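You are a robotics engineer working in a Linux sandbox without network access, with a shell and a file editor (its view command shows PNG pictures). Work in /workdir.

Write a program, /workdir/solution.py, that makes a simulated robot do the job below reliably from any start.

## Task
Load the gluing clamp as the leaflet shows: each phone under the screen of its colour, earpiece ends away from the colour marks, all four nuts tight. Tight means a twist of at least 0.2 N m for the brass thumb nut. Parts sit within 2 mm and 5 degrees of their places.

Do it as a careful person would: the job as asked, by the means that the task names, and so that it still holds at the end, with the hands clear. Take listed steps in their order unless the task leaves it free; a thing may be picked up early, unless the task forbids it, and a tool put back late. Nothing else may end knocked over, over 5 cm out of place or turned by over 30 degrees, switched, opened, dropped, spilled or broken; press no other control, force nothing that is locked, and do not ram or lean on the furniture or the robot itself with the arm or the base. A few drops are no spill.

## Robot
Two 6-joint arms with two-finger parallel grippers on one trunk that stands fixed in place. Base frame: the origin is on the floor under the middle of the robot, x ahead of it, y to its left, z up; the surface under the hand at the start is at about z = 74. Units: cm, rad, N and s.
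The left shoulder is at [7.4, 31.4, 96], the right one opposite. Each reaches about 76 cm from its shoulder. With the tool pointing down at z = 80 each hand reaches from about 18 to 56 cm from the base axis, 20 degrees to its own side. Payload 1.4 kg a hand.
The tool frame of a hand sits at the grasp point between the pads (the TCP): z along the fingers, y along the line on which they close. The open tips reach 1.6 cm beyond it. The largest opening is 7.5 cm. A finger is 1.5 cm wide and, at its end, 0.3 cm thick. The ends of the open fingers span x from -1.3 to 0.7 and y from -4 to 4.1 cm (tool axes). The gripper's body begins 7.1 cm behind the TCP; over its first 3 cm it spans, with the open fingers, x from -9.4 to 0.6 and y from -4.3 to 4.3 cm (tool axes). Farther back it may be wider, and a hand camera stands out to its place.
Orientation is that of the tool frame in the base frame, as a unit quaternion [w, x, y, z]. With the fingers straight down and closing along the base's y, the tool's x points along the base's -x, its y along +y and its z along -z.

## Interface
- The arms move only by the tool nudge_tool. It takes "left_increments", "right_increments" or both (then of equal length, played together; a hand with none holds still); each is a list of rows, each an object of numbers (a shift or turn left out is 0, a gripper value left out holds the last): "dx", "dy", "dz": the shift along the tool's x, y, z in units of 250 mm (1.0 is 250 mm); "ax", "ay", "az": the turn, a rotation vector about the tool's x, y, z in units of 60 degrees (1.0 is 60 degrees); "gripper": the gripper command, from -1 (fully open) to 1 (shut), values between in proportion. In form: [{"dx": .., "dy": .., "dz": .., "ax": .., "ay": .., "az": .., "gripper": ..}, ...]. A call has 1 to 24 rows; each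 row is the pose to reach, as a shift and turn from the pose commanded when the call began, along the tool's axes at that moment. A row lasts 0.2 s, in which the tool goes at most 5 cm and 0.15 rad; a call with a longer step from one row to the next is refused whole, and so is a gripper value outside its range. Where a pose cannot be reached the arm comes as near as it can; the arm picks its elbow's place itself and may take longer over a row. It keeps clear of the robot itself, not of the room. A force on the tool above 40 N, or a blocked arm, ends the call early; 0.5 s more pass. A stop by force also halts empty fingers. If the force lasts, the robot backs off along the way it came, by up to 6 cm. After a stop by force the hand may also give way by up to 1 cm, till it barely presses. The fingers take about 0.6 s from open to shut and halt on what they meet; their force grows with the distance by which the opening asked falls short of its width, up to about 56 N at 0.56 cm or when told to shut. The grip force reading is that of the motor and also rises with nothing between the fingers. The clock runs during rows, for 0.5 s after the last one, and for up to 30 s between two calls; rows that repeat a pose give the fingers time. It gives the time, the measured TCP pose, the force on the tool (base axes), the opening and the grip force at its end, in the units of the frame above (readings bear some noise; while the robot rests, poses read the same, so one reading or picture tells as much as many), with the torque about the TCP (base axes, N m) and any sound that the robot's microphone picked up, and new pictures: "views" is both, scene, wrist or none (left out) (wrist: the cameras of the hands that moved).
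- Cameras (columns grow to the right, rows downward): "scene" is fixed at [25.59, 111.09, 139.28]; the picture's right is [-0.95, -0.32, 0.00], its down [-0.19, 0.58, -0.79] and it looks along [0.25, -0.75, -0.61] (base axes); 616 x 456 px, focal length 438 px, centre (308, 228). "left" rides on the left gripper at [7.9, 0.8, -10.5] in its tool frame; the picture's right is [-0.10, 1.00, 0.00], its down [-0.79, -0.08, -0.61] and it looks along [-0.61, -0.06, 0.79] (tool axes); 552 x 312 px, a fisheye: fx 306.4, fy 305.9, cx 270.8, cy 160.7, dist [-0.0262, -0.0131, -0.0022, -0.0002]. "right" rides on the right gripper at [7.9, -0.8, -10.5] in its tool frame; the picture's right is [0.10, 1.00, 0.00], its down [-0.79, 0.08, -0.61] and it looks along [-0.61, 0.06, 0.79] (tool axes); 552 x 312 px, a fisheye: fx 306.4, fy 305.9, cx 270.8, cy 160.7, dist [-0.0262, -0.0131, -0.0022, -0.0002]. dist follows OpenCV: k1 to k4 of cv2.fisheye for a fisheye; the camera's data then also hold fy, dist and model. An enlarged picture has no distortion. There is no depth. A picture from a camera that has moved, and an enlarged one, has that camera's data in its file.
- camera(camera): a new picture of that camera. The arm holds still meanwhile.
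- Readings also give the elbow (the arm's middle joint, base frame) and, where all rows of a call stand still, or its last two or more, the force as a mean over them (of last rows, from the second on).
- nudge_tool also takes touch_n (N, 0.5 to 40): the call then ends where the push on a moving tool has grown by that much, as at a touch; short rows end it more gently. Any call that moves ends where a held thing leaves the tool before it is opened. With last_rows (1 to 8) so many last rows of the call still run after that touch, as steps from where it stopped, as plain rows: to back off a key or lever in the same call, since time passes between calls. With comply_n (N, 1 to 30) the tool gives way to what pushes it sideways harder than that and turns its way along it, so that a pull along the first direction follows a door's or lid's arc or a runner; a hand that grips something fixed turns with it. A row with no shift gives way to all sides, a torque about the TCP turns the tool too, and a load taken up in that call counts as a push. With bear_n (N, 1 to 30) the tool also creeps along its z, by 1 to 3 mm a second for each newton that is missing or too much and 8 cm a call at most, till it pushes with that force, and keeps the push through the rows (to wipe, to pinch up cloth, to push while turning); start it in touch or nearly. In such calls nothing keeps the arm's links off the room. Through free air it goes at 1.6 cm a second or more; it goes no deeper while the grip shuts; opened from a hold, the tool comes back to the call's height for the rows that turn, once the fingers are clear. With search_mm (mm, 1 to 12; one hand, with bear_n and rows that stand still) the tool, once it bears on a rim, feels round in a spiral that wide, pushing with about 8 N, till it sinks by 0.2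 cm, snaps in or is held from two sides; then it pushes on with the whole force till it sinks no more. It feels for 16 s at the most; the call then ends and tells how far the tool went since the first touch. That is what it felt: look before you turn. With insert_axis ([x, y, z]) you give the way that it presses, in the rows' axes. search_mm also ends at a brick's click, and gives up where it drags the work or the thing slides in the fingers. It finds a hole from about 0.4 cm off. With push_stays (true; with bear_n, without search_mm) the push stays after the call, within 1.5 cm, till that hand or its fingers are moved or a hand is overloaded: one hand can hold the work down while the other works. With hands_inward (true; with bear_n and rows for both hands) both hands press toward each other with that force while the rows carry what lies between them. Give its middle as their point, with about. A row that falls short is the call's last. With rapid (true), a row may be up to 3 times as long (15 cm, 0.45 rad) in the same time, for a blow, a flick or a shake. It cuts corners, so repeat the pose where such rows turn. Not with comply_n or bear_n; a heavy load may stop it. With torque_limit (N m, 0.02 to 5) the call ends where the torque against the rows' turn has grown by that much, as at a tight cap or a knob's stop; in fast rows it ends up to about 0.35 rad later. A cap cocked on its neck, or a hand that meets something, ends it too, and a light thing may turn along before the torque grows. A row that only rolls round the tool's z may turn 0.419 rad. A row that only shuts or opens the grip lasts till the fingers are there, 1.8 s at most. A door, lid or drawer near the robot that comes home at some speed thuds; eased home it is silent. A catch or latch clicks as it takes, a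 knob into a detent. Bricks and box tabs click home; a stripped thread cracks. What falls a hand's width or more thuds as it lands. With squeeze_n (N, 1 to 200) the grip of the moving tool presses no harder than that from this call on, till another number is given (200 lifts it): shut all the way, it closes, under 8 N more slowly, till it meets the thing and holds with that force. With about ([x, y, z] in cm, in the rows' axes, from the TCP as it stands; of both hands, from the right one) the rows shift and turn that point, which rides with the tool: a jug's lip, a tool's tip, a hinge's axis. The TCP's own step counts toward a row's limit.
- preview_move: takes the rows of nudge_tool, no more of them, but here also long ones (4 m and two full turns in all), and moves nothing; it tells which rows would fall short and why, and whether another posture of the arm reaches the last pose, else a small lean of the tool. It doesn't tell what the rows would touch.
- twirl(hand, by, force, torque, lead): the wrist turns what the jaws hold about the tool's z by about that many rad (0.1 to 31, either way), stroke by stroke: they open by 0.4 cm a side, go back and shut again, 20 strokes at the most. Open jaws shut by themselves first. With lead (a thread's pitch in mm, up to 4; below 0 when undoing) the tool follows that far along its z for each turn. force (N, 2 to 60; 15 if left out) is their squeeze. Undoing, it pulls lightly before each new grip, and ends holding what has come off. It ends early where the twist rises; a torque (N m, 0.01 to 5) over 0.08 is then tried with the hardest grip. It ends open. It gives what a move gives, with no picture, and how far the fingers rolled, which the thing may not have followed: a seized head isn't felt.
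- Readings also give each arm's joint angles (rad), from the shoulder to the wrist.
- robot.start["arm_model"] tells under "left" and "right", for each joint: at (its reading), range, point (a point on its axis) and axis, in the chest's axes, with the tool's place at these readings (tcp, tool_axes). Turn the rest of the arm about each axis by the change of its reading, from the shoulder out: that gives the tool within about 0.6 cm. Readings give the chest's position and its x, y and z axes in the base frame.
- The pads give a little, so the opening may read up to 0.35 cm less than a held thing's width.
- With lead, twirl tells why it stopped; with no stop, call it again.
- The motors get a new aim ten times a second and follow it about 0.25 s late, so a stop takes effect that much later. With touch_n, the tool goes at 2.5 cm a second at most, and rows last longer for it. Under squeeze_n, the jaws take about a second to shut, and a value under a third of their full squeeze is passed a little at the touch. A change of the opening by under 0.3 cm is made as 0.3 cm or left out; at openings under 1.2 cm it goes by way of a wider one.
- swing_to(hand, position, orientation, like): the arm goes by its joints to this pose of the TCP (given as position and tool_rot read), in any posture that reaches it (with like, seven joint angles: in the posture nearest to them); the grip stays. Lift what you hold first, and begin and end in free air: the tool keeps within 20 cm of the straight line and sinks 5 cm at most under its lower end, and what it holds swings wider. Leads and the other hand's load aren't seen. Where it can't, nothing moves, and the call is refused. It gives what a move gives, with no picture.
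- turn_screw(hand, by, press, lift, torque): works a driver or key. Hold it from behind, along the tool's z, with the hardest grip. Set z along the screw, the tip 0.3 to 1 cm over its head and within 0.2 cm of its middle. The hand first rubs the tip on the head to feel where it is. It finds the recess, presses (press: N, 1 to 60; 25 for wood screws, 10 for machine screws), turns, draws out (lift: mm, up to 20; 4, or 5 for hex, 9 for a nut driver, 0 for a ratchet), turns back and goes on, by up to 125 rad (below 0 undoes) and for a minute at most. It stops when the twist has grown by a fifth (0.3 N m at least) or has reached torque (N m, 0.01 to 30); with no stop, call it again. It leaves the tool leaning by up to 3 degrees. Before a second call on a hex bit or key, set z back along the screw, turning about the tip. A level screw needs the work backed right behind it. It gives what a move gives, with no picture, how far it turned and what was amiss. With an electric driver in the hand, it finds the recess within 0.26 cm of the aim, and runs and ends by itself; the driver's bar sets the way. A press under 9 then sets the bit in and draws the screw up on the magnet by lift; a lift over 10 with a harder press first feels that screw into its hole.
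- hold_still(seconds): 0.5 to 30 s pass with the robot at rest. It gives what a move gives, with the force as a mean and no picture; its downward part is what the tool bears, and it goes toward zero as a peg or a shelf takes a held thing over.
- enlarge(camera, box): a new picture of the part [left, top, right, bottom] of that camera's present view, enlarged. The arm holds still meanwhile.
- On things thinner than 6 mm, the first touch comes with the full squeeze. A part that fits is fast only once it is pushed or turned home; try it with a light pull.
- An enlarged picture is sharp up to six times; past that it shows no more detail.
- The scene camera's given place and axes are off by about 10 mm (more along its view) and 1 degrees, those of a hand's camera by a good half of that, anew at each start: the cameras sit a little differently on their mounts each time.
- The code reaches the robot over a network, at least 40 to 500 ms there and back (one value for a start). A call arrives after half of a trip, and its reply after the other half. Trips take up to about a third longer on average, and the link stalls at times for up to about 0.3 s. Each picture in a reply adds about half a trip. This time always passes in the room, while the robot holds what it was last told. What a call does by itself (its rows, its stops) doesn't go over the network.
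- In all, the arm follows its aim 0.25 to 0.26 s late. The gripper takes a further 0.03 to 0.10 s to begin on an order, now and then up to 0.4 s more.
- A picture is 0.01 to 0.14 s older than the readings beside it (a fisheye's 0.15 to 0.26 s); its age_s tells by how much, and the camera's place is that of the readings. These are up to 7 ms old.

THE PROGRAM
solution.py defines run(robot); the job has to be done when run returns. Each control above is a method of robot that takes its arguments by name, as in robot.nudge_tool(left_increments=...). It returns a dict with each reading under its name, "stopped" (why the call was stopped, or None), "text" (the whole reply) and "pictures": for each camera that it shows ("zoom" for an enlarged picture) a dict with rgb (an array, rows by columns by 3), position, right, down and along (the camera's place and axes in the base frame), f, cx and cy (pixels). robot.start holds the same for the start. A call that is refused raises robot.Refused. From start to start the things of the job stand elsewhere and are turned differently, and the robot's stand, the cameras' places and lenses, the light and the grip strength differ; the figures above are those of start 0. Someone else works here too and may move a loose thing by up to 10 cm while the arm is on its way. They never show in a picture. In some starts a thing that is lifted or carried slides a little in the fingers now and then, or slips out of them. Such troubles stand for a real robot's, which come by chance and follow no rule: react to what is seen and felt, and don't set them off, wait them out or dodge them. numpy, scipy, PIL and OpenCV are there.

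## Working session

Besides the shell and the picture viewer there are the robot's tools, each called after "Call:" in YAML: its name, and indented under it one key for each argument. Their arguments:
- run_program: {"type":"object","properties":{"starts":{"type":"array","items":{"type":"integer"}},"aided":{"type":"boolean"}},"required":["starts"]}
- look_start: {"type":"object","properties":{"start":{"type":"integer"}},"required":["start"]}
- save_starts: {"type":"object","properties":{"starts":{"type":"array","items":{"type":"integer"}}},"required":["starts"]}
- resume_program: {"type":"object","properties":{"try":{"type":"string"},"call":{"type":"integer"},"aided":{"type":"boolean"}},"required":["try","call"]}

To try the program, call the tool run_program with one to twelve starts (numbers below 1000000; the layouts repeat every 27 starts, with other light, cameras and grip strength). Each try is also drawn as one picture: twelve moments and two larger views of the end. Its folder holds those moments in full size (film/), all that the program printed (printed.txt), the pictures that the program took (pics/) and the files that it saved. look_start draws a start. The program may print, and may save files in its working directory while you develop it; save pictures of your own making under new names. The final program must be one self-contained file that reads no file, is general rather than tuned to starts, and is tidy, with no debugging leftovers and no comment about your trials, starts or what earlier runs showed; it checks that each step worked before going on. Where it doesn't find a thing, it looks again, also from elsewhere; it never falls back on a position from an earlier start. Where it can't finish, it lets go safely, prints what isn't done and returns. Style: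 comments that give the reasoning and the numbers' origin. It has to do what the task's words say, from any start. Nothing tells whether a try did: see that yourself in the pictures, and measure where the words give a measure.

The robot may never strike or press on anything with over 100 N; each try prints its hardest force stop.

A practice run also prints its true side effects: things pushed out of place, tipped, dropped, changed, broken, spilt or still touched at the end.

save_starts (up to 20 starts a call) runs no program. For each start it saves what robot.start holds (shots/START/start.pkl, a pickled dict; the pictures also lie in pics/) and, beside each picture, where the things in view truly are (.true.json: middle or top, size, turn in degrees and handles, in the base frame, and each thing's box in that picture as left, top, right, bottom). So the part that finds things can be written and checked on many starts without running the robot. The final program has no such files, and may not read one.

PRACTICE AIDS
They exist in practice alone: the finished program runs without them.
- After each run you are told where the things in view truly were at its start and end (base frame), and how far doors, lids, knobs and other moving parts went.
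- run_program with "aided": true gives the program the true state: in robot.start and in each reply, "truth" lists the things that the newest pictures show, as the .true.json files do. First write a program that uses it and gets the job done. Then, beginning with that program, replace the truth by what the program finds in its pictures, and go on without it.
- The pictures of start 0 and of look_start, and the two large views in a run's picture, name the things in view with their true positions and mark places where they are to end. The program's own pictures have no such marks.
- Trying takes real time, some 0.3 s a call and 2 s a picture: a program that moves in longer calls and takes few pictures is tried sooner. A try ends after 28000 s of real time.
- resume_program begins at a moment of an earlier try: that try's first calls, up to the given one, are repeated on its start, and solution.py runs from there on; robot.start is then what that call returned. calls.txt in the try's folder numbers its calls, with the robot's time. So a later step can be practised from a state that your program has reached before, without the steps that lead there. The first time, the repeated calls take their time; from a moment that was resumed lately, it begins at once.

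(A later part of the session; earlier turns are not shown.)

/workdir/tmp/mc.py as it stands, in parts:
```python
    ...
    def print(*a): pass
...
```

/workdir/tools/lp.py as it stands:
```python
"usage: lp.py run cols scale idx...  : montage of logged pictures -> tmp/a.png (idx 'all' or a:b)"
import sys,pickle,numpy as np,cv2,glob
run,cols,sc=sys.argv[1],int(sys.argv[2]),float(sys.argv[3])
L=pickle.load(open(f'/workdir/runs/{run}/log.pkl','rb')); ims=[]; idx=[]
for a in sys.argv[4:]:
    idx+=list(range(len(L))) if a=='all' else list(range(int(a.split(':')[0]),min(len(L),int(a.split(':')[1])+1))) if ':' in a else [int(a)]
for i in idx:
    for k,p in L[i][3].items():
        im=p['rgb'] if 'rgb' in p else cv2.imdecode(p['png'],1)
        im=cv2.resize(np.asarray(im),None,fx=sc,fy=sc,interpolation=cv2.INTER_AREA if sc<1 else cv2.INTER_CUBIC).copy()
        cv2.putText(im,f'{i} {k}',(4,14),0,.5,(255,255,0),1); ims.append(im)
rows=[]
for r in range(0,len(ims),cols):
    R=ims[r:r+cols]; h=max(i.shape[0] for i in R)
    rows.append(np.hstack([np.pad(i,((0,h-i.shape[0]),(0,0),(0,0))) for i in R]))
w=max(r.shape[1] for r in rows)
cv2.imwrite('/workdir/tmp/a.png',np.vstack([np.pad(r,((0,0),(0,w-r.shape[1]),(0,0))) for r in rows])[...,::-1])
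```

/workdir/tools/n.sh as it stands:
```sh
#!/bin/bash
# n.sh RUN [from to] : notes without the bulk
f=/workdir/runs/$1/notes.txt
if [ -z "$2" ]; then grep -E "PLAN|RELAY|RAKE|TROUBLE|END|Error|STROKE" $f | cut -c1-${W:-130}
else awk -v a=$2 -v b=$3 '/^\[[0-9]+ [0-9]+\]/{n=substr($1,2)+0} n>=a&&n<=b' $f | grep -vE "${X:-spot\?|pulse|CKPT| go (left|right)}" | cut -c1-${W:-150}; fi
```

```bash
cd /workdir && for s in 0 2 4 6 7 8 9 10 11 13; do echo "== $s"; grep -E "DRAW" runs/028_start$s/notes.txt | tail -4 | cut -c1-170; done
```

```text
== 0
[1443 2642] DRAW [ 3.54 13.27] 37.90 0.08 6:0.37 [ 0.10 -0.05 -0.19] 2.42
[1452 2656] DRAW [ -3.64 -13.26] 37.34 0.03 6:0.53 [ 0.05 -0.09 -0.01] 2.30
[1463 2672] DRAW [  3.53 -13.25] 36.18 0.03 6:0.02 13:0.05 19:0.48 [ 0.42  0.20 -0.08] 2.30
[1474 2689] DRAW [-3.65 13.29] 36.95 0.05 6:0.03 13:0.04 19:0.41 [ 0.16  0.30 -0.06] 2.30
== 2
[1964 3380] DRAW [ 3.56 13.31] 38.08 0.03 6:0.51 [0.21 0.12 0.38] 2.47
[1976 3397] DRAW [ -3.60 -13.31] 39.70 0.06 6:0.34 13:0.74 [ 0.13 -0.04  0.30] 2.35
[1987 3414] DRAW [  3.48 -13.25] 39.63 0.05 6:0.40 [ 0.19 -0.04  0.33] 2.30
[2001 3438] DRAW [-3.75 13.30] 37.78 0.05 6:-0.06 13:0.43 [ 0.15 -0.01  0.33] 2.30
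== 4
[1600 3146] DRAW [ 3.57 13.26] 38.63 0.03 6:0.73 [ 0.02 -0.04  0.14] 2.35
[1609 3162] DRAW [ -3.64 -13.28] 36.22 0.00 6:0.37 [ 0.01  0.03 -0.04] 2.30
[1618 3177] DRAW [  3.57 -13.28] 37.68 0.05 6:0.36 [-0.39 -0.12 -0.19] 2.48
[1630 3198] DRAW [-3.69 13.31] 37.89 0.02 6:0.04 13:-0.03 19:0.30 25:0.44 [0.21 0.28 0.12] 2.30
== 6
[1656 2871] DRAW [ 3.60 13.30] 39.97 0.04 6:0.36 [0.13 0.02 0.11] 2.50
[1665 2885] DRAW [ -3.57 -13.31] 37.49 0.05 6:0.41 [-0.09 -0.04  0.15] 2.30
[1674 2897] DRAW [  3.62 -13.31] 34.77 0.04 6:0.49 [-0.23 -0.09 -0.12] 2.42
[1685 2913] DRAW [-3.72 13.30] 37.89 0.07 6:0.29 13:0.34 19:0.42 [ 0.06 -0.09  0.20] 2.30
== 7
[1484 2816] DRAW [ 3.54 13.30] 39.32 0.02 6:0.08 13:0.00 19:0.51 [ 0.01 -0.10  0.00] 2.31
[1493 2830] DRAW [ -3.68 -13.27] 37.34 0.04 6:0.49 [-0.02 -0.05  0.18] 2.31
[1505 2850] DRAW [  3.48 -13.22] 36.28 0.05 6:0.43 [ 0.16 -0.04  0.19] 2.48
[1516 2868] DRAW [-3.65 13.31] 36.40 0.08 6:0.32 13:0.42 [0.13 0.10 0.10] 2.44
== 8
[1516 2806] DRAW [ 3.48 13.29] 40.36 0.02 6:0.24 13:-0.01 19:-0.05 32:0.53 [ 0.08  0.00 -0.11] 2.32
[1525 2820] DRAW [ -3.64 -13.27] 37.34 0.03 6:0.59 [0.06 0.09 0.09] 2.32
[1537 2839] DRAW [  3.61 -13.32] 36.69 0.04 6:-0.04 13:0.39 [ 0.23 -0.01  0.40] 2.29
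[1549 2858] DRAW [-3.65 13.31] 36.51 0.02 6:0.24 13:0.06 19:0.00 32:0.52 [0.21 0.15 0.22] 2.32
== 9
[1518 2726] DRAW [ 3.57 13.30] 40.20 0.01 6:0.23 13:0.43 [-0.06 -0.18 -0.12] 2.30
[1527 2739] DRAW [ -3.67 -13.27] 37.56 0.00 6:0.76 [ 0.01 -0.12  0.18] 2.35
[1538 2756] DRAW [  3.57 -13.28] 36.06 0.03 6:0.46 [-0.03 -0.05 -0.12] 2.50
[1547 2770] DRAW [-3.67 13.28] 37.72 0.04 6:0.36 [0.14 0.14 0.03] 2.38
== 10
[1496 2823] DRAW [ 3.55 13.29] 38.11 0.09 6:0.25 13:0.06 19:-0.15 32:0.47 [0.27 0.22 0.07] 2.30
[1505 2838] DRAW [ -3.62 -13.24] 37.06 0.02 6:0.53 [ 0.13  0.02 -0.06] 2.46
[1515 2852] DRAW [  3.56 -13.28] 35.70 0.05 6:0.40 [-0.00 -0.02  0.22] 2.46
[1528 2875] DRAW [-3.64 13.29] 35.41 0.04 6:0.35 [-0.04 -0.36 -0.10] 2.46
== 11
[1664 3524] DRAW [ 3.57 13.16] 38.12 0.08 6:0.32 13:0.43 [ 0.04 -0.17 -0.27] 2.32
[1673 3542] DRAW [ -3.60 -13.27] 37.34 0.05 6:0.58 [-0.02 -0.14 -0.08] 2.30
[1682 3558] DRAW [  3.58 -13.19] 36.18 0.01 6:0.54 [ 0.09  0.04 -0.17] 2.48
[1691 3575] DRAW [-3.66 13.28] 36.95 0.04 6:0.36 [0.05 0.13 0.11] 2.47
== 13
[1431 2577] DRAW [ 3.55 13.30] 38.52 0.05 6:0.54 [ 0.06 -0.04  0.16] 2.44
[1440 2591] DRAW [ -3.66 -13.27] 37.23 0.03 6:0.58 [0.04 0.00 0.01] 2.33
[1455 2612] DRAW [  3.56 -13.28] 38.64 0.06 6:-0.16 13:-0.01 19:0.28 25:0.40 [-0.44  0.00  0.05] 2.31
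[1467 2631] DRAW [-3.66 13.30] 35.74 0.06 6:0.23 13:0.08 19:-0.15 32:0.43 [0.15 0.03 0.24] 2.30
```

```bash
cd /workdir && W=135 X='spot\?|pulse|CKPT| go (left|right)|hop|  bed|  held|lower' tools/n.sh 028_start12 1020 1445 | head -190
```

```text
[1020 1772] miss [ 0.27  0.17  1.01 -1.17 -0.83 -0.04]
[1022 1779] wiggle 0.90 [ 0.18  0.06 -0.14 -0.47  0.12  0.19]
[1023 1779] miss [ 0.18  0.11  0.03  0.05 -0.79  0.47]
[1026 1789] wiggle 1.60 [-0.08 -0.41 -1.27 -0.60  0.71 -0.23]
[1027 1789] miss [ 0.03 -1.10 -1.30 -0.67  3.20  0.02]
[1029 1792] miss [-0.13 -0.38  0.77 -0.46  0.72  0.03]
[1038 1808] miss [ 0.25 -0.06  1.19 -1.32 -0.62 -0.08]
[1047 1819] miss [-0.08  0.08  0.15 -0.46 -0.82  0.00]
[1053 1833] miss [ 0.25 -0.21  1.02 -0.29 -1.38 -0.35]
[1055 1841] wiggle 0.90 [ 0.13 -0.00 -0.01 -0.56  0.15  0.12]
[1056 1841] miss [-0.10  0.61 -0.02  0.12  1.03  0.11]
[1059 1851] wiggle 1.60 [ 0.20 -0.31 -1.59 -0.88  0.34 -0.25]
[1060 1851] miss [ 0.02  0.15 -1.63  0.93  1.30 -0.02]
[1062 1854] miss [ 0.02  0.23 -2.20  0.80  0.97  0.04]
[1065 1857]   spot bar 0.88 0.82 0.60 282 [-0.00  0.47  0.37  0.00  0.00 -0.00]
[1065 1857] CHECK bar [0.03 0.41 0.19 0.45 0.27 0.04]
[1068 1864] INSPECT platen 0.80 0.67 0.47 48 [-0.07 -0.10 -0.00  0.01  0.00  0.02]
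[1068 1864] INSPECT platen 0.87 0.61 0.42 33 [ 0.04 -0.02 -0.00 -0.00 -0.00 -0.06]
[1068 1864] INSPECT platen 0.63 0.40 0.50 39 [-0.18 -0.05 -0.00  0.00  0.00 -0.33]
[1068 1864] direct cost 0.33
[1068 1864] PLAN nut [37.78 13.79 75.32] to [ 3.60 13.30  5.70] hold [-0.87  0.00  0.62] 23.00 roll 0.00
[1070 1869]   spot nut 0.92 1.00 1.00 108 [-0.01 -0.39  0.61 -0.13  0.20 -0.02]
[1072 1872]   spot nut 0.88 1.00 1.00 106 [-0.03  0.27  0.03  0.00  0.01 -0.00]
[1074 1875]   spot nut 0.94 0.98 0.98 111 [-0.09 -0.01  0.02 -0.00  0.00 -0.00]
[1074 1875]   down to nut [ 0.41 -0.15  0.26]
[1074 1875] before grip 157.00 [ 0.41 -0.15  0.25 -0.00 -0.01 -0.00]
[1076 1878] gripped 2.35 18.10 [ 0.44 -0.21  0.34 -0.00 -0.01 -0.00]
[1078 1880] carry at 84.13
[1081 1885] miss [-0.05 -0.45  2.07 -0.71  0.50 -0.60]
[1086 1893] miss [ 0.08  0.03  0.91 -0.67 -1.77 -0.12]
[1089 1896] miss [ 0.25 -0.11  0.94 -1.09 -1.83 -0.19]
[1091 1898] miss [ 0.25  0.02  0.96 -0.82 -1.66 -0.06]
[1093 1900] miss [ 0.10 -0.03 -0.85 -0.51 -0.83 -0.07]
[1096 1903]   spot nut 0.94 0.87 1.00 111 [ 0.00 -0.07  0.17  0.00  0.00  0.00]
[1097 1907] direct cost 0.33
[1097 1907] PLAN nut [59.27 30.90 81.35] to [ 3.60 13.30  5.70] hold [-0.87  0.00  0.62] 23.00 roll 0.00
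[1099 1908]   spot nut 0.87 0.95 1.00 108 [ 0.06 -0.17  0.05 -0.00  0.00 -0.00]
[1100 1908]   spot nut 0.94 0.96 1.00 116 [-0.00  0.03  0.03  0.00 -0.00 -0.00]
[1102 1912]   spot nut 0.94 0.91 1.00 112 [-0.11 -0.10 -0.15 -0.00 -0.00  0.00]
[1104 1915]   spot nut 0.95 0.87 0.99 111 [ 0.00  0.08 -0.08  0.00  0.00 -0.00]
[1104 1915]   down to nut [-0.11  0.11  0.06]
[1104 1915] before grip 157.00 [-0.11  0.11  0.07 -0.00  0.01  0.00]
[1106 1918] gripped 2.35 19.30 [-0.08  0.07  0.18 -0.01  0.00  0.00]
[1108 1920] carry at 84.28
[1111 1922] miss [ 0.15  0.03  2.29 -0.29 -0.30 -0.53]
[1115 1930] miss [ 0.17  0.12  1.12  0.38 -1.30  0.46]
[1122 1938] miss [ 0.38 -0.16  1.47 -0.55 -1.65  0.05]
[1126 1943] miss [ 0.42  0.04  1.49 -0.01 -1.72  0.34]
[1129 1946] miss [ 0.09 -0.03 -0.83 -0.26 -0.65  0.02]
[1132 1950]   spot nut 0.93 0.87 1.00 109 [0.01 0.01 0.19 0.00 0.00 0.00]
[1133 1953] direct cost 0.33
[1133 1953] PLAN nut [59.23 30.88 81.33] to [ 3.60 13.30  5.70] hold [-0.87  0.00  0.62] 23.00 roll 0.00
[1135 1955]   spot nut 0.92 0.96 1.00 113 [ 0.12 -0.14  0.05 -0.00 -0.00  0.00]
[1136 1955]   spot nut 0.96 0.95 1.00 118 [-0.11  0.01  0.00 -0.00  0.00  0.00]
[1138 1958]   spot nut 0.92 0.92 1.00 110 [-0.06  0.06 -0.12 -0.00  0.00  0.00]
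[1140 1962]   spot nut 0.93 0.87 1.00 110 [-0.00  0.04 -0.05  0.00  0.00 -0.00]
[1140 1962]   down to nut [0.30 0.01 0.33]
[1140 1962] before grip 157.00 [ 0.29  0.01  0.31  0.00 -0.01  0.00]
[1142 1965] gripped 2.35 18.80 [ 0.32 -0.13  0.45  0.00 -0.02 -0.00]
[1144 1967] carry at 84.24
[1147 1969] TROUBLE the bed is not made out
[1148 1973] carry at 86.72
[1156 1984] set down [ 0.14 -0.13  0.73  0.48 -0.46  0.19]
[1157 1987] direct cost 0.68
[1157 1987] PLAN nut [59.33 30.72 81.94] to [ 3.60 13.30  5.70] hold [-0.62 -0.62  0.62] 23.00 roll 0.00
[1163 1999]   spot nut 0.59 0.79 1.00 57 [-0.50 -1.26 -0.62 -0.54  0.07 -0.02]
[1165 2002] stock
[1167 2007] stock
[1170 2015] stock 
  nut [39.34  9.02 76.23] -1 t14 n1 v0.21 - 
  nut [40.63  0.01 75.22] -1 t2 n1 v0.19 - 
  nut [40.89  2.78 76.59] -0 t0 n1 v0.17 -
[1172 2021] stock 
  nut [40.27  0.36 75.64] 0 t1 n2 v0.47 
  nut [38.84  7.68 75.06] -2 t22 n1 v0.26 - 
  nut [39.34  9.02 76.23] -1 t14 n1 v0.21 - 
  nut [40.89  2.78 76.59] -0 t0 n1 v0.17 -
[1174 2026] stock 
  nut [40.27  0.36 75.64] 0 t1 n2 v0.47 
  nut [38.84  7.68 75.06] -2 t22 n1 v0.26 - 
  nut [39.34  9.02 76.23] -1 t14 n1 v0.21 - 
  nut [40.89  2.78 76.59] -0 t0 n1 v0.17 -
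[1174 2026] TROUBLE the nut was not where it had been seen
[1176 2030] INSPECT platen 0.74 0.65 0.44 42 [-0.10 -0.10 -0.00  0.01  0.00 -0.68]
[1176 2030] INSPECT platen 0.88 0.60 0.43 38 [ 0.04 -0.02 -0.00 -0.00  0.00 -0.08]
[1176 2030] INSPECT platen 0.56 0.39 0.52 36 [-0.22 -0.06 -0.00  0.00  0.00 -0.32]
[1176 2030] direct cost 0.68
[1176 2030] PLAN nut [38.75  7.60 75.47] to [ 3.60 13.30  5.70] hold [-0.87  0.00  0.62] 23.00 roll 0.00
[1178 2034]   spot nut 0.98 0.98 1.00 121 [ 0.07  0.02  0.36 -0.00 -0.01  0.00]
[1180 2037]   spot nut 0.87 0.98 1.00 104 [-0.03  0.23  0.12 -0.01  0.01 -0.00]
[1182 2040]   spot nut 0.93 0.95 0.99 110 [-0.13  0.01  0.04  0.00  0.01 -0.00]
[1182 2040]   down to nut [ 0.16 -0.12 -0.08]
[1182 2040] before grip 157.00 [ 0.16 -0.11 -0.09 -0.00 -0.01  0.00]
[1184 2044] gripped 2.52 16.70 [ 0.20 -0.16 -0.01 -0.00 -0.01  0.00]
[1186 2045] carry at 84.24
[1188 2051] miss [-0.21  0.00  2.00  0.49 -0.03 -0.03]
[1197 2068] miss [ 0.21  0.22  0.56 -0.16 -0.71  0.48]
[1199 2070] miss [ 0.20 -0.04  0.56 -0.92 -0.57  0.32]
[1203 2074] miss [ 0.14 -0.03  0.59 -0.84 -0.46 -0.09]
[1205 2082] wiggle 0.60 [ 0.30  0.18 -0.42  0.32 -0.32  0.17]
[1206 2082] miss [ 0.44  0.07 -0.15 -0.88 -0.02  0.14]
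[1208 2089] wiggle 0.90 [ 0.61  0.30 -0.45 -0.07 -1.37  0.31]
[1209 2089] miss [ 1.10  0.43 -0.63 -1.22 -1.37  0.61]
[1211 2091] miss [ 1.00  0.17  1.21 -1.46 -1.84  0.68]
[1217 2100] miss [ 0.36  0.06  1.14  0.38 -1.50  0.14]
[1226 2113] miss [ 0.30 -0.05  1.48  0.74 -1.42  0.08]
[1235 2124] miss [ 0.18 -0.18  1.53  0.10 -1.17 -0.10]
[1237 2131] wiggle 0.60 [ 0.05 -0.09  0.01 -0.18  0.04 -0.13]
[1238 2131] miss [ 0.16  0.09 -0.18  0.01  1.12 -0.13]
[1240 2139] wiggle 0.90 [ 0.10 -0.02 -0.03 -0.28 -0.15  0.02]
[1241 2139] miss [ 0.30  0.17 -0.28 -2.43  4.29 -0.05]
[1243 2141] miss [ 0.41  0.37  0.95 -3.48  5.34  0.08]
[1245 2145] miss [ 0.31 -0.23  1.29  0.01 -1.25 -0.18]
[1249 2149] miss [ 0.34  0.03  1.33  0.69 -1.44  0.20]
[1251 2151] miss [ 0.33 -0.06  1.31  0.40 -1.28  0.10]
[1253 2159] wiggle 0.60 [ 0.18  0.04 -0.10 -0.18 -0.30  0.09]
[1254 2159] miss [ 0.03  0.13 -0.22 -1.12  0.15  0.53]
[1256 2166] wiggle 0.90 [ 0.10 -0.01 -0.01  0.05  0.00  0.01]
[1257 2166] miss [ 0.14  0.11 -0.23 -1.87  1.16  0.46]
[1259 2169] miss [ 0.01  0.10  0.67 -1.94  2.04  0.70]
[1265 2177] miss [ 0.27  0.02  0.99 -0.33 -1.23 -0.36]
[1270 2183] miss [ 0.29  0.03  1.03 -0.33 -1.29 -0.05]
[1278 2192] miss [ 0.24  0.03  1.10 -0.34 -1.22 -0.05]
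[1280 2200] wiggle 0.60 [ 0.14  0.08 -0.02  0.25 -0.05  0.15]
[1281 2200] miss [ 0.13  0.10 -0.15 -0.02  0.45  0.17]
[1283 2207] wiggle 0.90 [-0.07 -0.02 -0.57 -0.30  0.51 -0.04]
[1284 2207] miss [ 0.05  0.03 -0.78 -0.06  0.15  0.10]
[1287 2210]   spot nut 0.88 0.69 1.00 112 [0.06 0.00 0.14 0.00 0.00 0.00]
[1287 2210] CHECK nut [0.05 0.02 0.02 0.01 0.16 0.00]
[1288 2213] direct cost 0.95
[1288 2213] PLAN nut [37.43 28.86 75.52] to [  3.60 -13.30   5.70] hold [-1.16  0.00  0.39] 39.00 roll 0.00
[1290 2217]   spot nut 0.91 0.98 1.00 106 [ 0.22 -0.33  0.36 -0.04 -0.05  0.00]
[1292 2220]   spot nut 0.91 0.94 1.00 112 [-0.17  0.20  0.10 -0.00  0.00 -0.00]
[1294 2223]   spot nut 0.85 0.82 1.00 110 [-0.16  0.04  0.08  0.00  0.00  0.00]
[1294 2223]   down to nut [ 0.41 -0.04  0.06]
[1294 2223] before grip 141.00 [ 0.41 -0.04  0.05 -0.01 -0.00  0.01]
[1296 2227] gripped 2.49 20.00 [ 0.47 -0.05  0.12 -0.01 -0.01  0.01]
[1298 2229] carry at 84.35
[1300 2234] miss [0.18 0.81 2.18 0.84 0.26 0.45]
[1308 2246] miss [ 0.01 -0.38  0.91  0.23 -0.84 -0.92]
[1315 2254] miss [ 0.06 -0.12  0.89  0.55 -1.01 -0.69]
[1319 2258] miss [ 0.10 -0.14  0.95  0.25 -1.15 -0.10]
[1321 2266] wiggle 0.60 [ 0.47 -0.11 -0.01 -0.51 -1.06  0.09]
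[1322 2266] miss [ 0.57 -0.25 -0.06  1.25 -0.20  0.43]
[1324 2273] wiggle 0.90 [ 0.48 -0.08 -0.63 -0.09 -0.71  0.24]
[1325 2273] miss [ 1.65 -0.51 -0.80  6.87  7.73  0.21]
[1327 2276] miss [ 1.33 -0.26  0.76  7.09  7.94  0.22]
[1334 2287] miss [ 0.08 -0.39  1.02  0.36 -1.31 -0.47]
[1344 2300] TROUBLE the bed is not made out
[1345 2304] carry at 86.09
[1359 2326]   spot nut 0.82 0.96 0.99 106 [-1.73 -0.29 -0.23  0.21 -0.80 -0.09]
[1359 2326] set down [ -1.60  -0.17  -0.18  12.05 -45.38  -4.68]
[1364 2335] INSPECT platen 0.82 0.67 0.43 47 [-0.12 -0.16 -0.00  0.01  0.00 -0.01]
[1364 2335] INSPECT platen 0.84 0.58 0.44 36 [ 0.09 -0.11 -0.00 -0.00 -0.00 -0.52]
[1364 2335] INSPECT platen 0.65 0.37 0.52 41 [-0.19 -0.16 -0.00  0.00  0.00 -0.20]
[1364 2335] direct cost 1.72
[1364 2335] PLAN nut [40.27  0.36 75.64] to [  3.60 -13.30   5.70] hold [-1.27  0.00  0.24] 47.00 roll 0.00
[1366 2341]   spot nut 0.95 0.77 1.00 121 [ 0.05 -0.02  0.40 -0.01 -0.02  0.00]
[1368 2344]   spot nut 0.88 0.76 1.00 114 [ 0.04  0.21  0.05 -0.00 -0.00  0.00]
[1370 2347] TROUBLE the nut does not lie between the fingers as planned
[1374 2356] INSPECT platen 0.80 0.65 0.42 45 [-0.16 -0.16 -0.00  0.01 -0.00  0.18]
[1374 2356] INSPECT platen 0.80 0.51 0.45 36 [ 0.09 -0.09 -0.00  0.00  0.00  0.05]
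[1374 2356] INSPECT platen 0.59 0.32 0.51 37 [-0.18 -0.13 -0.00  0.00 -0.00 -0.64]
[1374 2356] direct cost 1.72
[1374 2356] PLAN nut [40.37  0.55 76.09] to [  3.60 -13.30   5.70] hold [0.33 1.23 0.24] 47.00 roll 0.00
[1377 2364]   spot nut 0.98 0.71 1.00 126 [-0.14 -0.25 -0.17  0.01  0.01 -0.00]
[1379 2366]   spot nut 0.94 0.76 1.00 121 [ 0.00  0.01  0.03 -0.01  0.00  0.00]
[1381 2369] TROUBLE the nut does not lie between the fingers as planned
[1385 2380] INSPECT platen 0.80 0.66 0.41 44 [-0.15 -0.17 -0.00  0.01  0.00  0.24]
[1385 2380] INSPECT platen 0.84 0.55 0.44 38 [ 0.09 -0.11 -0.00 -0.00  0.00 -0.41]
[1385 2380] INSPECT platen 0.52 0.37 0.51 32 [-0.02 -0.13 -0.00  0.00 -0.00 -0.43]
[1385 2380] direct cost 1.72
[1385 2380] PLAN nut [40.23  0.31 75.95] to [  3.60 -13.30   5.70] hold [-0.64  1.10  0.24] 47.00 roll 0.00
[1387 2385]   spot nut 0.93 0.82 1.00 120 [ 0.05 -0.13  0.17 -0.01 -0.01  0.00]
[1389 2388]   spot nut 0.87 0.80 1.00 112 [-0.03  0.14  0.02 -0.00 -0.00  0.00]
[1391 2391] TROUBLE the nut does not lie between the fingers as planned
[1395 2400] INSPECT platen 0.75 0.64 0.41 41 [-0.12 -0.18 -0.00  0.01  0.00  0.07]
[1395 2400] INSPECT platen 0.83 0.47 0.45 39 [ 0.09 -0.10 -0.00 -0.00  0.00 -0.41]
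[1395 2400] INSPECT platen 0.50 0.30 0.50 31 [-0.08 -0.01  0.00 -0.00 -0.00  0.68]
[1395 2400] direct cost 1.74
[1395 2400] PLAN nut [40.25  0.32 76.15] to [  3.60 -13.30   5.70] hold [-0.86 -0.86  0.32] 43.00 roll 0.00
[1398 2408]   spot nut 0.94 0.80 1.00 118 [-0.18 -0.03 -0.19  0.00  0.00 -0.00]
[1400 2411]   spot nut 0.90 0.84 1.00 116 [ 0.17  0.26  0.00  0.01  0.00 -0.00]
[1402 2414]   spot nut 0.83 0.41 1.00 107 [ 0.16  0.17 -0.04  0.00  0.00 -0.00]
[1402 2414]   down to nut [-0.34 -0.25  0.03]
[1402 2414] before grip 137.00 [-0.34 -0.25  0.03 -0.00  0.00 -0.00]
[1404 2418] gripped 2.41 19.50 [-0.43 -0.37  0.10 -0.00  0.00 -0.00]
[1406 2420] carry at 84.46
[1409 2429] miss [-0.20  0.38  1.67  0.56  0.47  1.78]
[1418 2446] miss [ 0.08  0.04  0.24 -0.73 -0.78 -0.38]
```

```bash
cd /workdir && W=150 X='pulse|CKPT|hop|lower' tools/n.sh 028_start12 1366 1371; W=135 X='spot\?|pulse|CKPT| go (left|right)|lower' tools/n.sh 028_start12 1406 1445 | head -80; python3 tools/lp.py 028_start12 4 0.6 1368 1370 1381 1391 1402 1418 1432 1436
```

```text
[1366 2341]   spot? nut 0.50 0.90 1.00 63 [-0.19 -0.01 -0.18 -0.02 -0.63 -0.00]
[1366 2341]   spot? nut 0.50 0.89 1.00 63 [-0.20 -0.01 -0.18 -0.01 -0.64 -0.00]
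[1366 2341]   spot? nut 0.95 0.77 1.00 121 [ 0.05 -0.02  0.40 -0.01 -0.02 -0.02]
[1366 2341]   spot? nut 0.46 0.58 1.00 59 [-0.11  0.00 -0.08  0.03 -0.05 -0.00]
[1366 2341]   spot? nut 0.76 0.36 0.33 16 [-10.91  -7.07  -0.37   0.04   0.67   0.01]
[1366 2341]   spot nut 0.95 0.77 1.00 121 [ 0.05 -0.02  0.40 -0.01 -0.02  0.00]
[1367 2344] go left [ 0.91  0.59  2.03 -0.12  2.18  0.69] miss [ 0.01 -0.07  0.07 -0.28 -0.10  0.18] [ 0.02 -0.10  0.05]
[1368 2344]   spot? nut 0.88 0.76 1.00 114 [ 0.04  0.21  0.05 -0.00 -0.00 -0.02]
[1368 2344]   spot? nut 0.87 0.76 1.00 111 [ 0.09  0.21  0.04 -0.00 -0.00  0.02]
[1368 2344]   spot? nut 0.86 0.76 1.00 110 [ 0.09  0.21  0.04 -0.00 -0.00  0.02]
[1368 2344]   spot nut 0.88 0.76 1.00 114 [ 0.04  0.21  0.05 -0.00 -0.00  0.00]
[1369 2347] go left [ 0.90  0.66  2.05 -0.21  2.18  0.68] miss [-0.02 -0.15  0.18 -0.52  0.13  0.10] [ 0.10 -0.05  0.13]
[1370 2347]   spot? nut 0.75 -0.06 0.99 79 [ 0.15  0.03  0.00  0.00 -0.00  0.02]
[1370 2347]   spot? nut 0.75 -0.06 0.99 79 [ 0.15  0.03  0.00  0.00 -0.00  0.02]
[1370 2347]   spot? nut 0.56 0.02 1.00 59 [-1.81 -0.01  0.14  0.01  0.01  0.01]
[1370 2347] TROUBLE the nut does not lie between the fingers as planned
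[1406 2420]   held 0.92 0.11 71 [-0.12 -0.14  0.11 -0.00 -0.02 -0.00] [0.12 0.11 0.03]
[1406 2420] carry at 84.46
[1409 2429]   held 0.99 -0.12 76 [-0.01  0.05  0.00  0.01  0.00 -0.00] [0.06 0.15 0.03]
[1409 2429]   bed 0.82 92 [ 0.33  0.11  0.20  0.01  0.00 -0.03] [0.14 0.05 0.13]
[1409 2429] miss [-0.20  0.38  1.67  0.56  0.47  1.78]
[1410 2433] hop [-0.02 -0.24  1.41 -0.74  0.22  0.02] [-0.20  0.14 -0.49] [ 0.11  0.20 -1.29  0.61 -0.07  0.01] [0.40 1.41 0.89 0.73 0.
[1411 2436] hop [ 0.07 -0.06  0.91 -0.10  0.31  0.21] [-0.30  0.10 -0.48] [ 0.08  0.24 -1.50  0.66 -0.23 -0.10] [0.41 1.42 0.79 0.72 0.
[1412 2440] hop [-0.24  0.69  0.09  0.43 -0.06 -0.00] [-0.24  0.33 -0.82] [ 0.20 -0.11 -1.50  0.44 -0.20 -0.10] [0.38 1.33 0.78 0.77 0.
[1418 2446]   held 0.99 -0.09 76 [ 0.01  0.00 -0.00  0.00 -0.00 -0.00] [0.06 0.15 0.03]
[1418 2446]   bed 0.73 51 [-0.19 -0.04 -0.10  0.00  0.01  0.00] [0.28 0.08 0.16]
[1418 2446] miss [ 0.08  0.04  0.24 -0.73 -0.78 -0.38]
[1419 2451] hop [ 0.17 -0.57  0.86  0.03  0.05 -0.05] [-0.28 -0.08  0.06] [ 0.11  0.18 -1.50  0.43 -0.22 -0.07] [0.40 1.40 0.68 0.78 0.
[1423 2458] hop [-0.07  0.03  0.57 -0.59 -0.12  0.02] [ 0.00  0.04 -0.27] [ 0.15  0.16 -1.50  0.73 -0.16 -0.08] [0.39 1.40 0.66 0.70 0.
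[1426 2464] hop [-0.18  0.31  1.45 -0.23 -0.03 -0.46] [-0.44  0.36 -1.13] [ 0.24  0.01 -1.50  0.84 -0.15  0.15] [0.37 1.36 0.66 0.67 0.
[1427 2464]   held 0.86 0.33 66 [-0.01  0.02  0.00 -0.02 -0.02 -0.00] [0.06 0.15 0.03]
[1427 2464]   bed 0.72 81 [ 0.10  0.09 -0.06  0.00 -0.01 -0.00] [0.15 0.05 0.14]
[1427 2464] miss [-0.23  0.29 -0.06 -1.32 -0.64 -0.02]
[1428 2468] hop [ 0.05  0.23 -0.12  0.26 -0.01  0.24] [-0.14 -0.02 -0.20] [ 0.21 -0.11 -1.44  0.71 -0.14  0.03] [0.38 1.33 0.68 0.70 0.
[1430 2473] hop [ 0.28 -0.56  1.71 -0.41  0.13  0.24] [-0.46 -0.13 -0.37] [ 0.07  0.17 -1.50  0.91 -0.21 -0.10] [0.41 1.40 0.66 0.65 0.
[1433 2479] hop [ 0.08 -0.06  1.62  0.11  0.05 -0.03] [-0.63  0.14 -0.90] [ 0.03  0.20 -1.50  0.86 -0.23 -0.08] [0.42 1.41 0.66 0.67 0.
[1436 2481]   held 0.99 0.47 72 [-0.01  0.03 -0.00 -0.02  0.01 -0.00] [0.06 0.16 0.03]
[1436 2481]   bed 0.76 22 [ 0.04  1.05 -0.08  0.09  0.02 -0.01] [0.45 0.12 0.24]
[1437 2481]   bed 0.81 29 [-0.22 -0.17 -0.46 -0.00 -0.01 -0.01] [0.31 0.10 0.17]
[1437 2481] TROUBLE the bed is not made out
[1438 2486] carry at 84.74
[1441 2495]   held 1.00 0.47 71 [-0.00 -0.01 -0.01 -0.01  0.00 -0.00] [0.14 0.12 0.04]
[1442 2499] hop [ 0.09 -0.01 -0.66  0.59 -0.23 -0.03] [-0.00 -0.21  0.24] [-0.02  0.23 -1.15  0.71 -0.12 -0.07] [0.44 1.42 0.80 0.79 0.
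```

View /workdir/tmp/a.png

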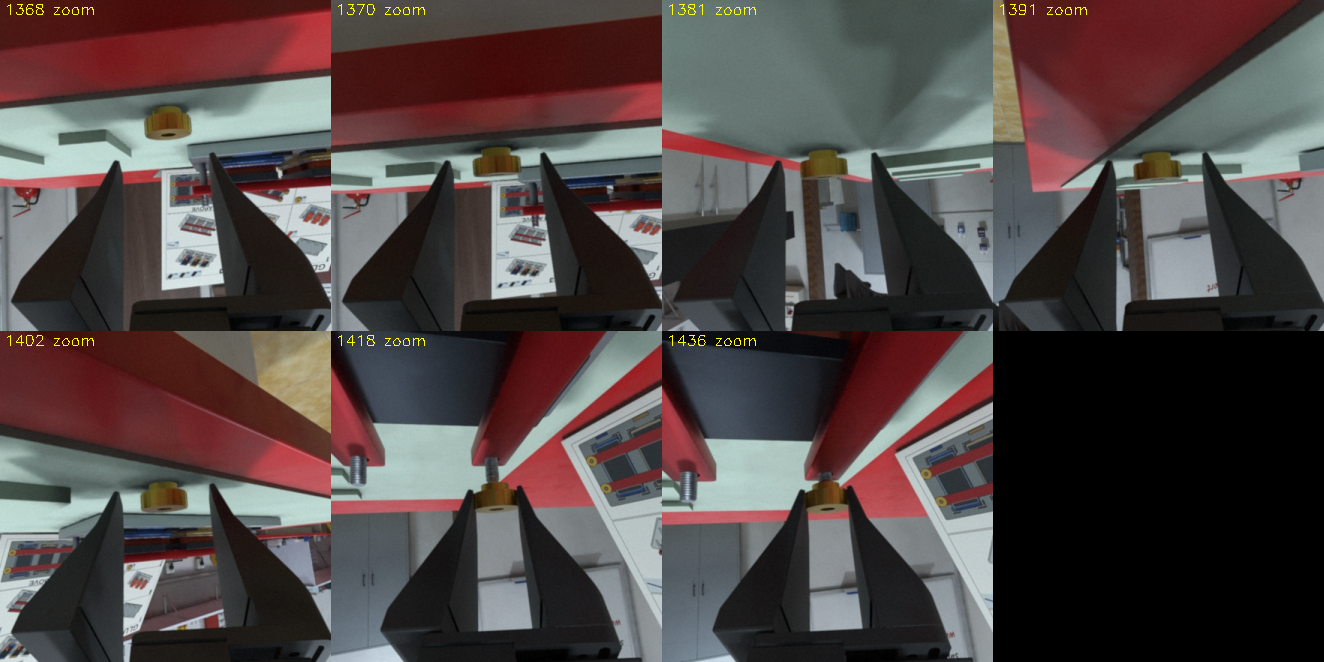

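```bash
cd /workdir && W=170 X='spot\?|pulse|CKPT' tools/n.sh 028_start12 1319 1360 | head -70; python3 tools/ov.py 028_start12 4 0.6 1319 1322 1325 1327 1334 1343 1347 1359; cat tmp/r2.txt
```

```text
[1319 2258]   held 0.97 0.64 83 [-0.06  0.04  0.01  0.00  0.00 -0.00] [0.10 0.06 0.03]
[1319 2258]   bed 0.85 91 [-0.03  0.05 -0.00 -0.00  0.00  0.00] [0.03 0.05 0.06]
[1319 2258] miss [ 0.10 -0.14  0.95  0.25 -1.15 -0.10]
[1320 2260] lower 1.75 4.07 [-0.24 -0.01 -1.12  0.01  0.02 -0.00] [-1.8, 2.5, 3.8]
[1321 2266] wiggle 0.60 [ 0.47 -0.11 -0.01 -0.51 -1.06  0.09]
[1322 2266]   held 0.95 0.45 81 [ 0.05 -0.03  0.01  0.01  0.02 -0.00] [0.10 0.06 0.03]
[1322 2266]   bed 0.76 78 [-0.10 -0.05 -0.14 -0.00  0.00 -0.01] [0.05 0.07 0.07]
[1322 2266] miss [ 0.57 -0.25 -0.06  1.25 -0.20  0.43]
[1323 2268] lower 0.74 3.10 [ 0.07  0.03 -0.02 -0.00 -0.00  0.00] [-3.6, 1.0, 2.9]
[1324 2273] wiggle 0.90 [ 0.48 -0.08 -0.63 -0.09 -0.71  0.24]
[1325 2273]   held 0.87 0.40 27 [ 0.59 -0.24 -0.15  0.09  0.17  0.00] [0.27 0.21 0.06]
[1325 2273]   bed 0.78 75 [-0.08 -0.19  0.01  0.00  0.00  0.01] [0.06 0.08 0.07]
[1325 2273] miss [ 1.65 -0.51 -0.80  6.87  7.73  0.21]
[1326 2276] go left [0.46 1.04 0.93 0.40 1.61 0.02] miss [-0.09  0.05 -0.16  0.05  0.10 -0.00] [0.09 0.10 0.04]
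[1327 2276]   held 0.84 0.39 26 [ 0.00  0.07  0.00  0.00 -0.00 -0.00] [0.26 0.19 0.06]
[1327 2276]   bed 0.81 84 [ 0.15  0.07  0.24  0.00 -0.01  0.00] [0.04 0.04 0.05]
[1327 2276] miss [ 1.33 -0.26  0.76  7.09  7.94  0.22]
[1328 2280] hop [ 0.04  0.13 -0.02  0.26  0.04  0.07] [-0.11  0.01 -0.20] [ 0.03 -0.36 -0.86 -0.10  0.12  0.05] [0.41 1.38 0.89 0.75 0.77 0.82]
[1334 2287]   held 0.88 0.23 28 [-0.01  0.02  0.01  0.01 -0.00  0.00] [0.26 0.19 0.01]
[1334 2287]   bed 0.77 55 [-0.10  0.22 -0.04 -0.00  0.01  0.01] [0.05 0.10 0.11]
[1334 2287] miss [ 0.08 -0.39  1.02  0.36 -1.31 -0.47]
[1335 2291] hop [-0.22 -0.07  0.30  0.18 -0.15  0.09] [-0.10  0.25 -0.18] [ 0.14 -0.33 -1.01 -0.20  0.20  0.01] [0.38 1.39 0.85 0.78 0.76 0.83]
[1343 2300]   held 0.91 0.11 29 [-0.02  0.01  0.00  0.00  0.00 -0.00] [0.26 0.19 0.01]
[1343 2300]   bed 0.72 46 [-0.25 -0.10 -0.19  0.02  0.04  0.00] [0.07 0.13 0.15]
[1344 2300]   bed 0.59 38 [-0.03 -0.05  0.09 -0.00  0.00 -0.01] [0.09 0.10 0.10]
[1344 2300] TROUBLE the bed is not made out
[1345 2304] go left [ 0.44  0.83  1.38 -0.03  1.57  0.05] miss [ 0.02 -0.74  0.24 -0.34  0.01 -0.05] [ 0.10 -0.06  0.69]
[1345 2304] carry at 86.09
[1346 2310] go left [ 0.07  0.25  2.91 -0.96  1.60  0.05] miss [-0.67 -0.20 -0.28  0.46 -0.68 -0.48] [0.13 0.19 0.07]
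[1347 2310]   held 1.00 0.20 32 [-0.05 -0.04 -0.01 -0.01  0.00 -0.00] [0.28 0.15 0.01]
[1348 2313] hop [ 0.21  0.01 -0.37  0.54  0.24 -0.16] [ 0.10 -0.03 -0.05] [ 0.04 -0.10 -0.75 -0.50  0.08  0.09] [0.41 1.36 0.92 0.89 0.79 0.81]
[1356 2324] lower 0.87 3.08 [-0.44  0.09 -0.68  0.00  0.02  0.00] [-3.1, 0.5, 4.8]
[1359 2326]   spot nut 0.82 0.96 0.99 106 [-1.73 -0.29 -0.23  0.21 -0.80 -0.09]
[1359 2326] set down [ -1.60  -0.17  -0.18  12.05 -45.38  -4.68]
[1360 2329] go left [ 0.07  0.11  2.89 -0.79  1.61  0.04] miss [-0.11 -0.31 -0.26 -0.68 -0.00 -0.07] [0.48 0.04 0.45]
```

View /workdir/tmp/a.png

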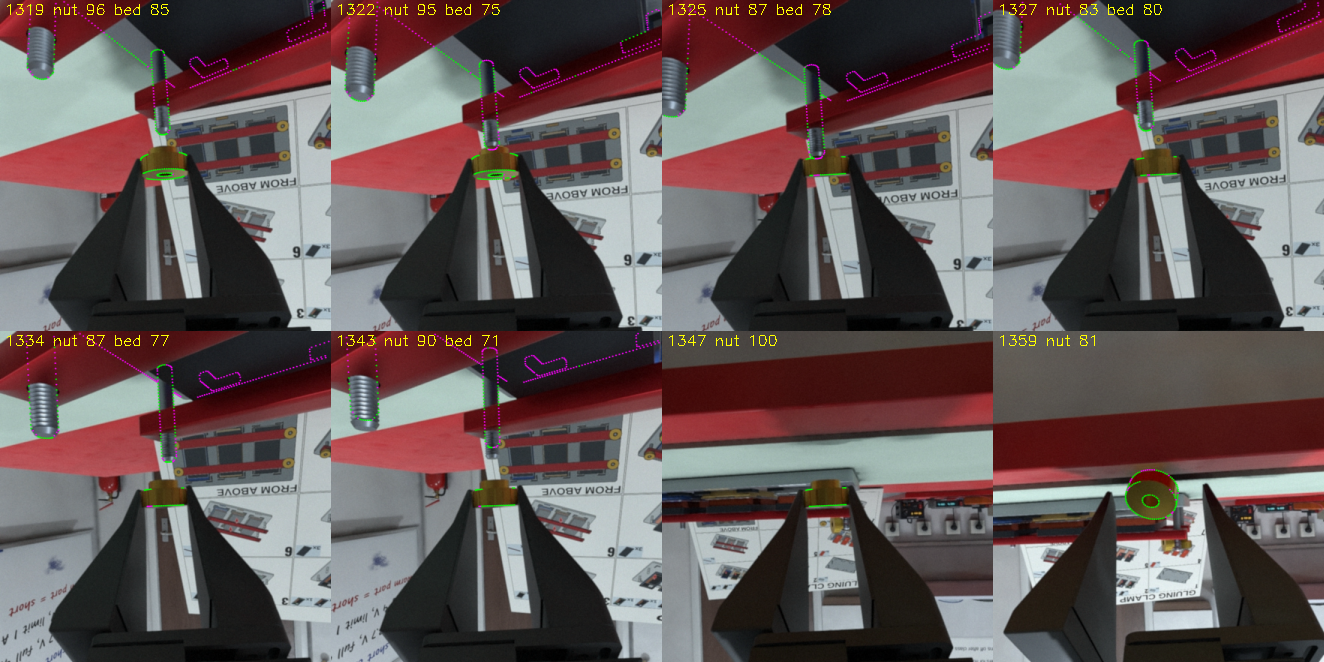

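```bash
cd /workdir && cat > tmp/nutstat.py <<'EOF'
import re,sys,glob
import numpy as np
kind=sys.argv[2]
def nums(s): return [float(x) for x in re.findall(r'-?\d+\.\d+', s)]
for f in sorted(glob.glob('runs/%s_start*/notes.txt'%sys.argv[1])):
    L=open(f).read().split('\n'); cur=None
    for l in L:
        m=re.match(r'\[(\d+) \d+\] +(.*)',l)
        if not m: continue
        n,t=int(m[1]),m[2]
        if t.startswith(('PLAN','RELAY','TROUBLE','STROKE')):
            if cur and len(cur)>1: print(' '.join(cur), 'TROUBLE' if t.startswith('TROUBLE') else '')
            cur=None
            if t.startswith('PLAN '+kind):
                v=nums(t); cur=['%s %d (%+.0f,%+.0f) t%.0f r%.0f:'%(f.split('/')[1][9:],n,v[3],v[4],v[9],v[10])]; last=None; after=False
        elif cur:
            if t.startswith('miss'):
                last=nums(t)
                if after: cur.append('>(%.2f,%.2f,%.1f)'%tuple(last[:3])); after=False
            elif t.startswith('lower') and last:
                if last[2]>0.2: cur.append('| (%.2f,%.2f)'%tuple(last[:2]))
                after=True
            elif t.startswith('wiggle'): cur.append('w')
EOF
python3 tmp/nutstat.py 028 nut | cut -c1-260
```

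```text
0 681 (+4,+13) t16 r0: | (0.22,0.07) w >(0.29,0.04,-0.1) w >(1.05,0.12,-0.5) | (0.32,0.09) w >(0.49,0.10,-0.1) w >(1.03,0.20,-0.5) | (0.34,0.05) w >(-0.04,-0.03,-0.7) 
0 761 (+4,-13) t16 r0: | (0.22,-0.08) >(-0.05,0.04,-0.8) 
0 781 (-4,+13) t0 r0: | (0.34,0.08) >(-0.06,-0.02,-0.7) 
0 810 (-4,-13) t0 r0: | (0.34,-0.10) >(-0.02,0.04,-0.8) 
10 663 (+4,+13) t8 r0: | (0.49,0.15) w >(0.29,0.10,-0.1) w >(0.33,-0.04,-0.0) | (0.41,0.16) w >(0.57,0.08,-0.1) w >(0.77,-0.17,-0.0) | (0.42,0.09) w >(-0.27,-0.04,-0.1) w >(-0.03,-0.23,-0.1) | (0.27,0.04) >(-0.05,-0.03,-0.7) 
10 769 (+4,-13) t16 r0: | (0.28,-0.14) >(-0.06,0.06,-0.7) 
10 807 (-4,+13) t0 r0: | (0.45,0.14) >(-0.03,-0.02,-0.7) 
10 842 (-4,-13) t0 r0: | (0.26,-0.18) w >(-0.05,0.06,-0.7) 
11 822 (+4,+13) t16 r0: | (0.33,-0.11) w TROUBLE
11 888 (+4,+13) t16 r0: | (0.25,0.03) >(-0.03,-0.07,-0.4) >(-0.00,-0.09,-0.7) 
11 917 (+4,-13) t16 r0: | (0.22,-0.16) TROUBLE
11 958 (+4,-13) t16 r0: | (0.29,0.10) w >(0.12,0.16,-0.1) w >(0.07,0.08,-0.7) 
11 1004 (-4,+13) t0 r0: | (0.36,0.05) >(-0.07,-0.02,-0.7) 
11 1035 (-4,-13) t0 r0: | (0.31,0.02) >(0.01,0.03,-0.8) 
12 1068 (+4,+13) t23 r0: | (0.25,0.02) >(0.10,-0.03,-0.8) 
12 1097 (+4,+13) t23 r0: | (0.42,0.04) >(0.09,-0.03,-0.8) 
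12 1176 (+4,+13) t23 r0: | (0.14,-0.03) w >(0.44,0.07,-0.1) w >(1.10,0.43,-0.6) | (0.18,-0.18) w >(0.16,0.09,-0.2) w >(0.30,0.17,-0.3) | (0.33,-0.06) w >(0.03,0.13,-0.2) w >(0.14,0.11,-0.2) | (0.24,0.03) w >(0.13,0.10,-0.1) w >(0.05,0.03,-0.8) 
12 1288 (+4,-13) t39 r0: | (0.10,-0.14) w >(0.57,-0.25,-0.1) w >(1.65,-0.51,-0.8) TROUBLE
13 615 (+4,+13) t23 r0: | (0.26,0.05) >(-0.01,0.00,-0.8) 
13 652 (+4,-13) t29 r0: | (0.22,-0.12) >(-0.02,0.05,-0.8) 
13 676 (-4,+13) t8 r0: | (0.27,0.08) >(-0.08,-0.01,-0.7) 
13 705 (-4,-13) t16 r0: | (0.26,-0.12) >(-0.06,0.03,-0.8) 
2 989 (+4,+13) t23 r0: | (0.28,0.06) >(-0.03,0.02,-0.8) 
2 1034 (+4,-13) t29 r0: | (0.14,-0.06) w >(0.23,-0.10,-0.2) w >(0.65,-0.06,-0.1) | (0.20,-0.13) w >(0.71,-0.29,-0.1) w >(0.93,-1.10,-0.6) | (0.30,-0.15) w >(-0.12,-0.03,-0.1) w >(0.07,-0.03,-0.9) 
2 1132 (-4,+13) t8 r0: | (0.36,0.07) >(-0.09,0.00,-0.7) 
2 1166 (-4,-13) t16 r0: | (0.21,-0.16) >(-0.05,0.02,-0.7) 
4 787 (+4,+13) t23 r0: | (0.34,0.08) >(0.02,0.02,-0.8) 
4 820 (+4,-13) t29 r0: | (0.16,-0.04) >(-0.06,0.06,-0.8) 
4 848 (-4,+13) t8 r0: | (0.44,0.06) >(-0.08,-0.00,-0.7) 
4 890 (-4,-13) t16 r0: | (0.32,-0.19) >(-0.02,0.03,-0.8) 
6 793 (+4,+13) t23 r0: | (0.28,0.03) >(-0.01,0.01,-0.8) 
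6 819 (+4,-13) t34 r0: | (0.18,-0.04) >(0.01,0.01,-0.5) 
6 862 (-4,+13) t8 r0: | (0.40,0.02) >(-0.11,0.01,-0.7) 
6 895 (-4,-13) t23 r0: | (0.17,-0.09) >(0.05,-0.03,-0.9) 
7 684 (+4,+13) t16 r0: | (0.32,-0.02) w >(0.34,-0.03,-0.2) w >(0.77,-0.09,-0.1) | (0.24,-0.00) w >(0.35,0.00,-0.1) w >(1.02,-0.38,-0.6) | (0.31,-0.02) w >(-0.01,0.01,-0.8) 
7 751 (+4,-13) t23 r0: | (0.34,-0.11) >(-0.06,0.05,-0.6) 
7 786 (-4,+13) t0 r0: | (0.30,-0.01) >(-0.06,0.00,-0.7) 
7 819 (-4,-13) t8 r0: | (0.15,-0.20) >(-0.08,0.04,-0.8) 
8 619 (+4,+13) t23 r0: | (0.29,0.09) >(-0.12,-0.01,-0.7) 
8 661 (+4,-13) t29 r0: | (0.20,-0.07) w >(0.75,-0.44,-0.0) w >(1.03,-1.09,-0.7) | (0.18,-0.08) w >(1.21,-0.69,-0.5) | (0.21,-0.01) w TROUBLE
8 748 (+4,-13) t34 r0: | (0.27,-0.13) >(0.02,-0.01,-0.9) 
8 779 (-4,+13) t8 r0: | (0.41,0.07) >(-0.07,-0.00,-0.7) 
8 803 (-4,-13) t16 r0: | (0.25,-0.09) >(-0.06,0.04,-0.8) 
9 624 (+4,+13) t16 r0: | (0.19,0.01) w >(0.07,-0.02,0.0) w >(0.66,0.17,0.0) | (0.29,-0.05) w >(1.08,-0.10,-0.6) | (0.25,0.05) w >(-0.02,0.00,-0.8) 
9 695 (+4,-13) t16 r0: | (0.21,-0.04) >(-0.10,0.05,-0.8) 
9 727 (-4,+13) t8 r0: | (0.33,0.12) >(-0.06,-0.02,-0.7) 
9 755 (-4,-13) t8 r0: | (0.31,-0.02) >(-0.08,0.03,-0.8) 
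```

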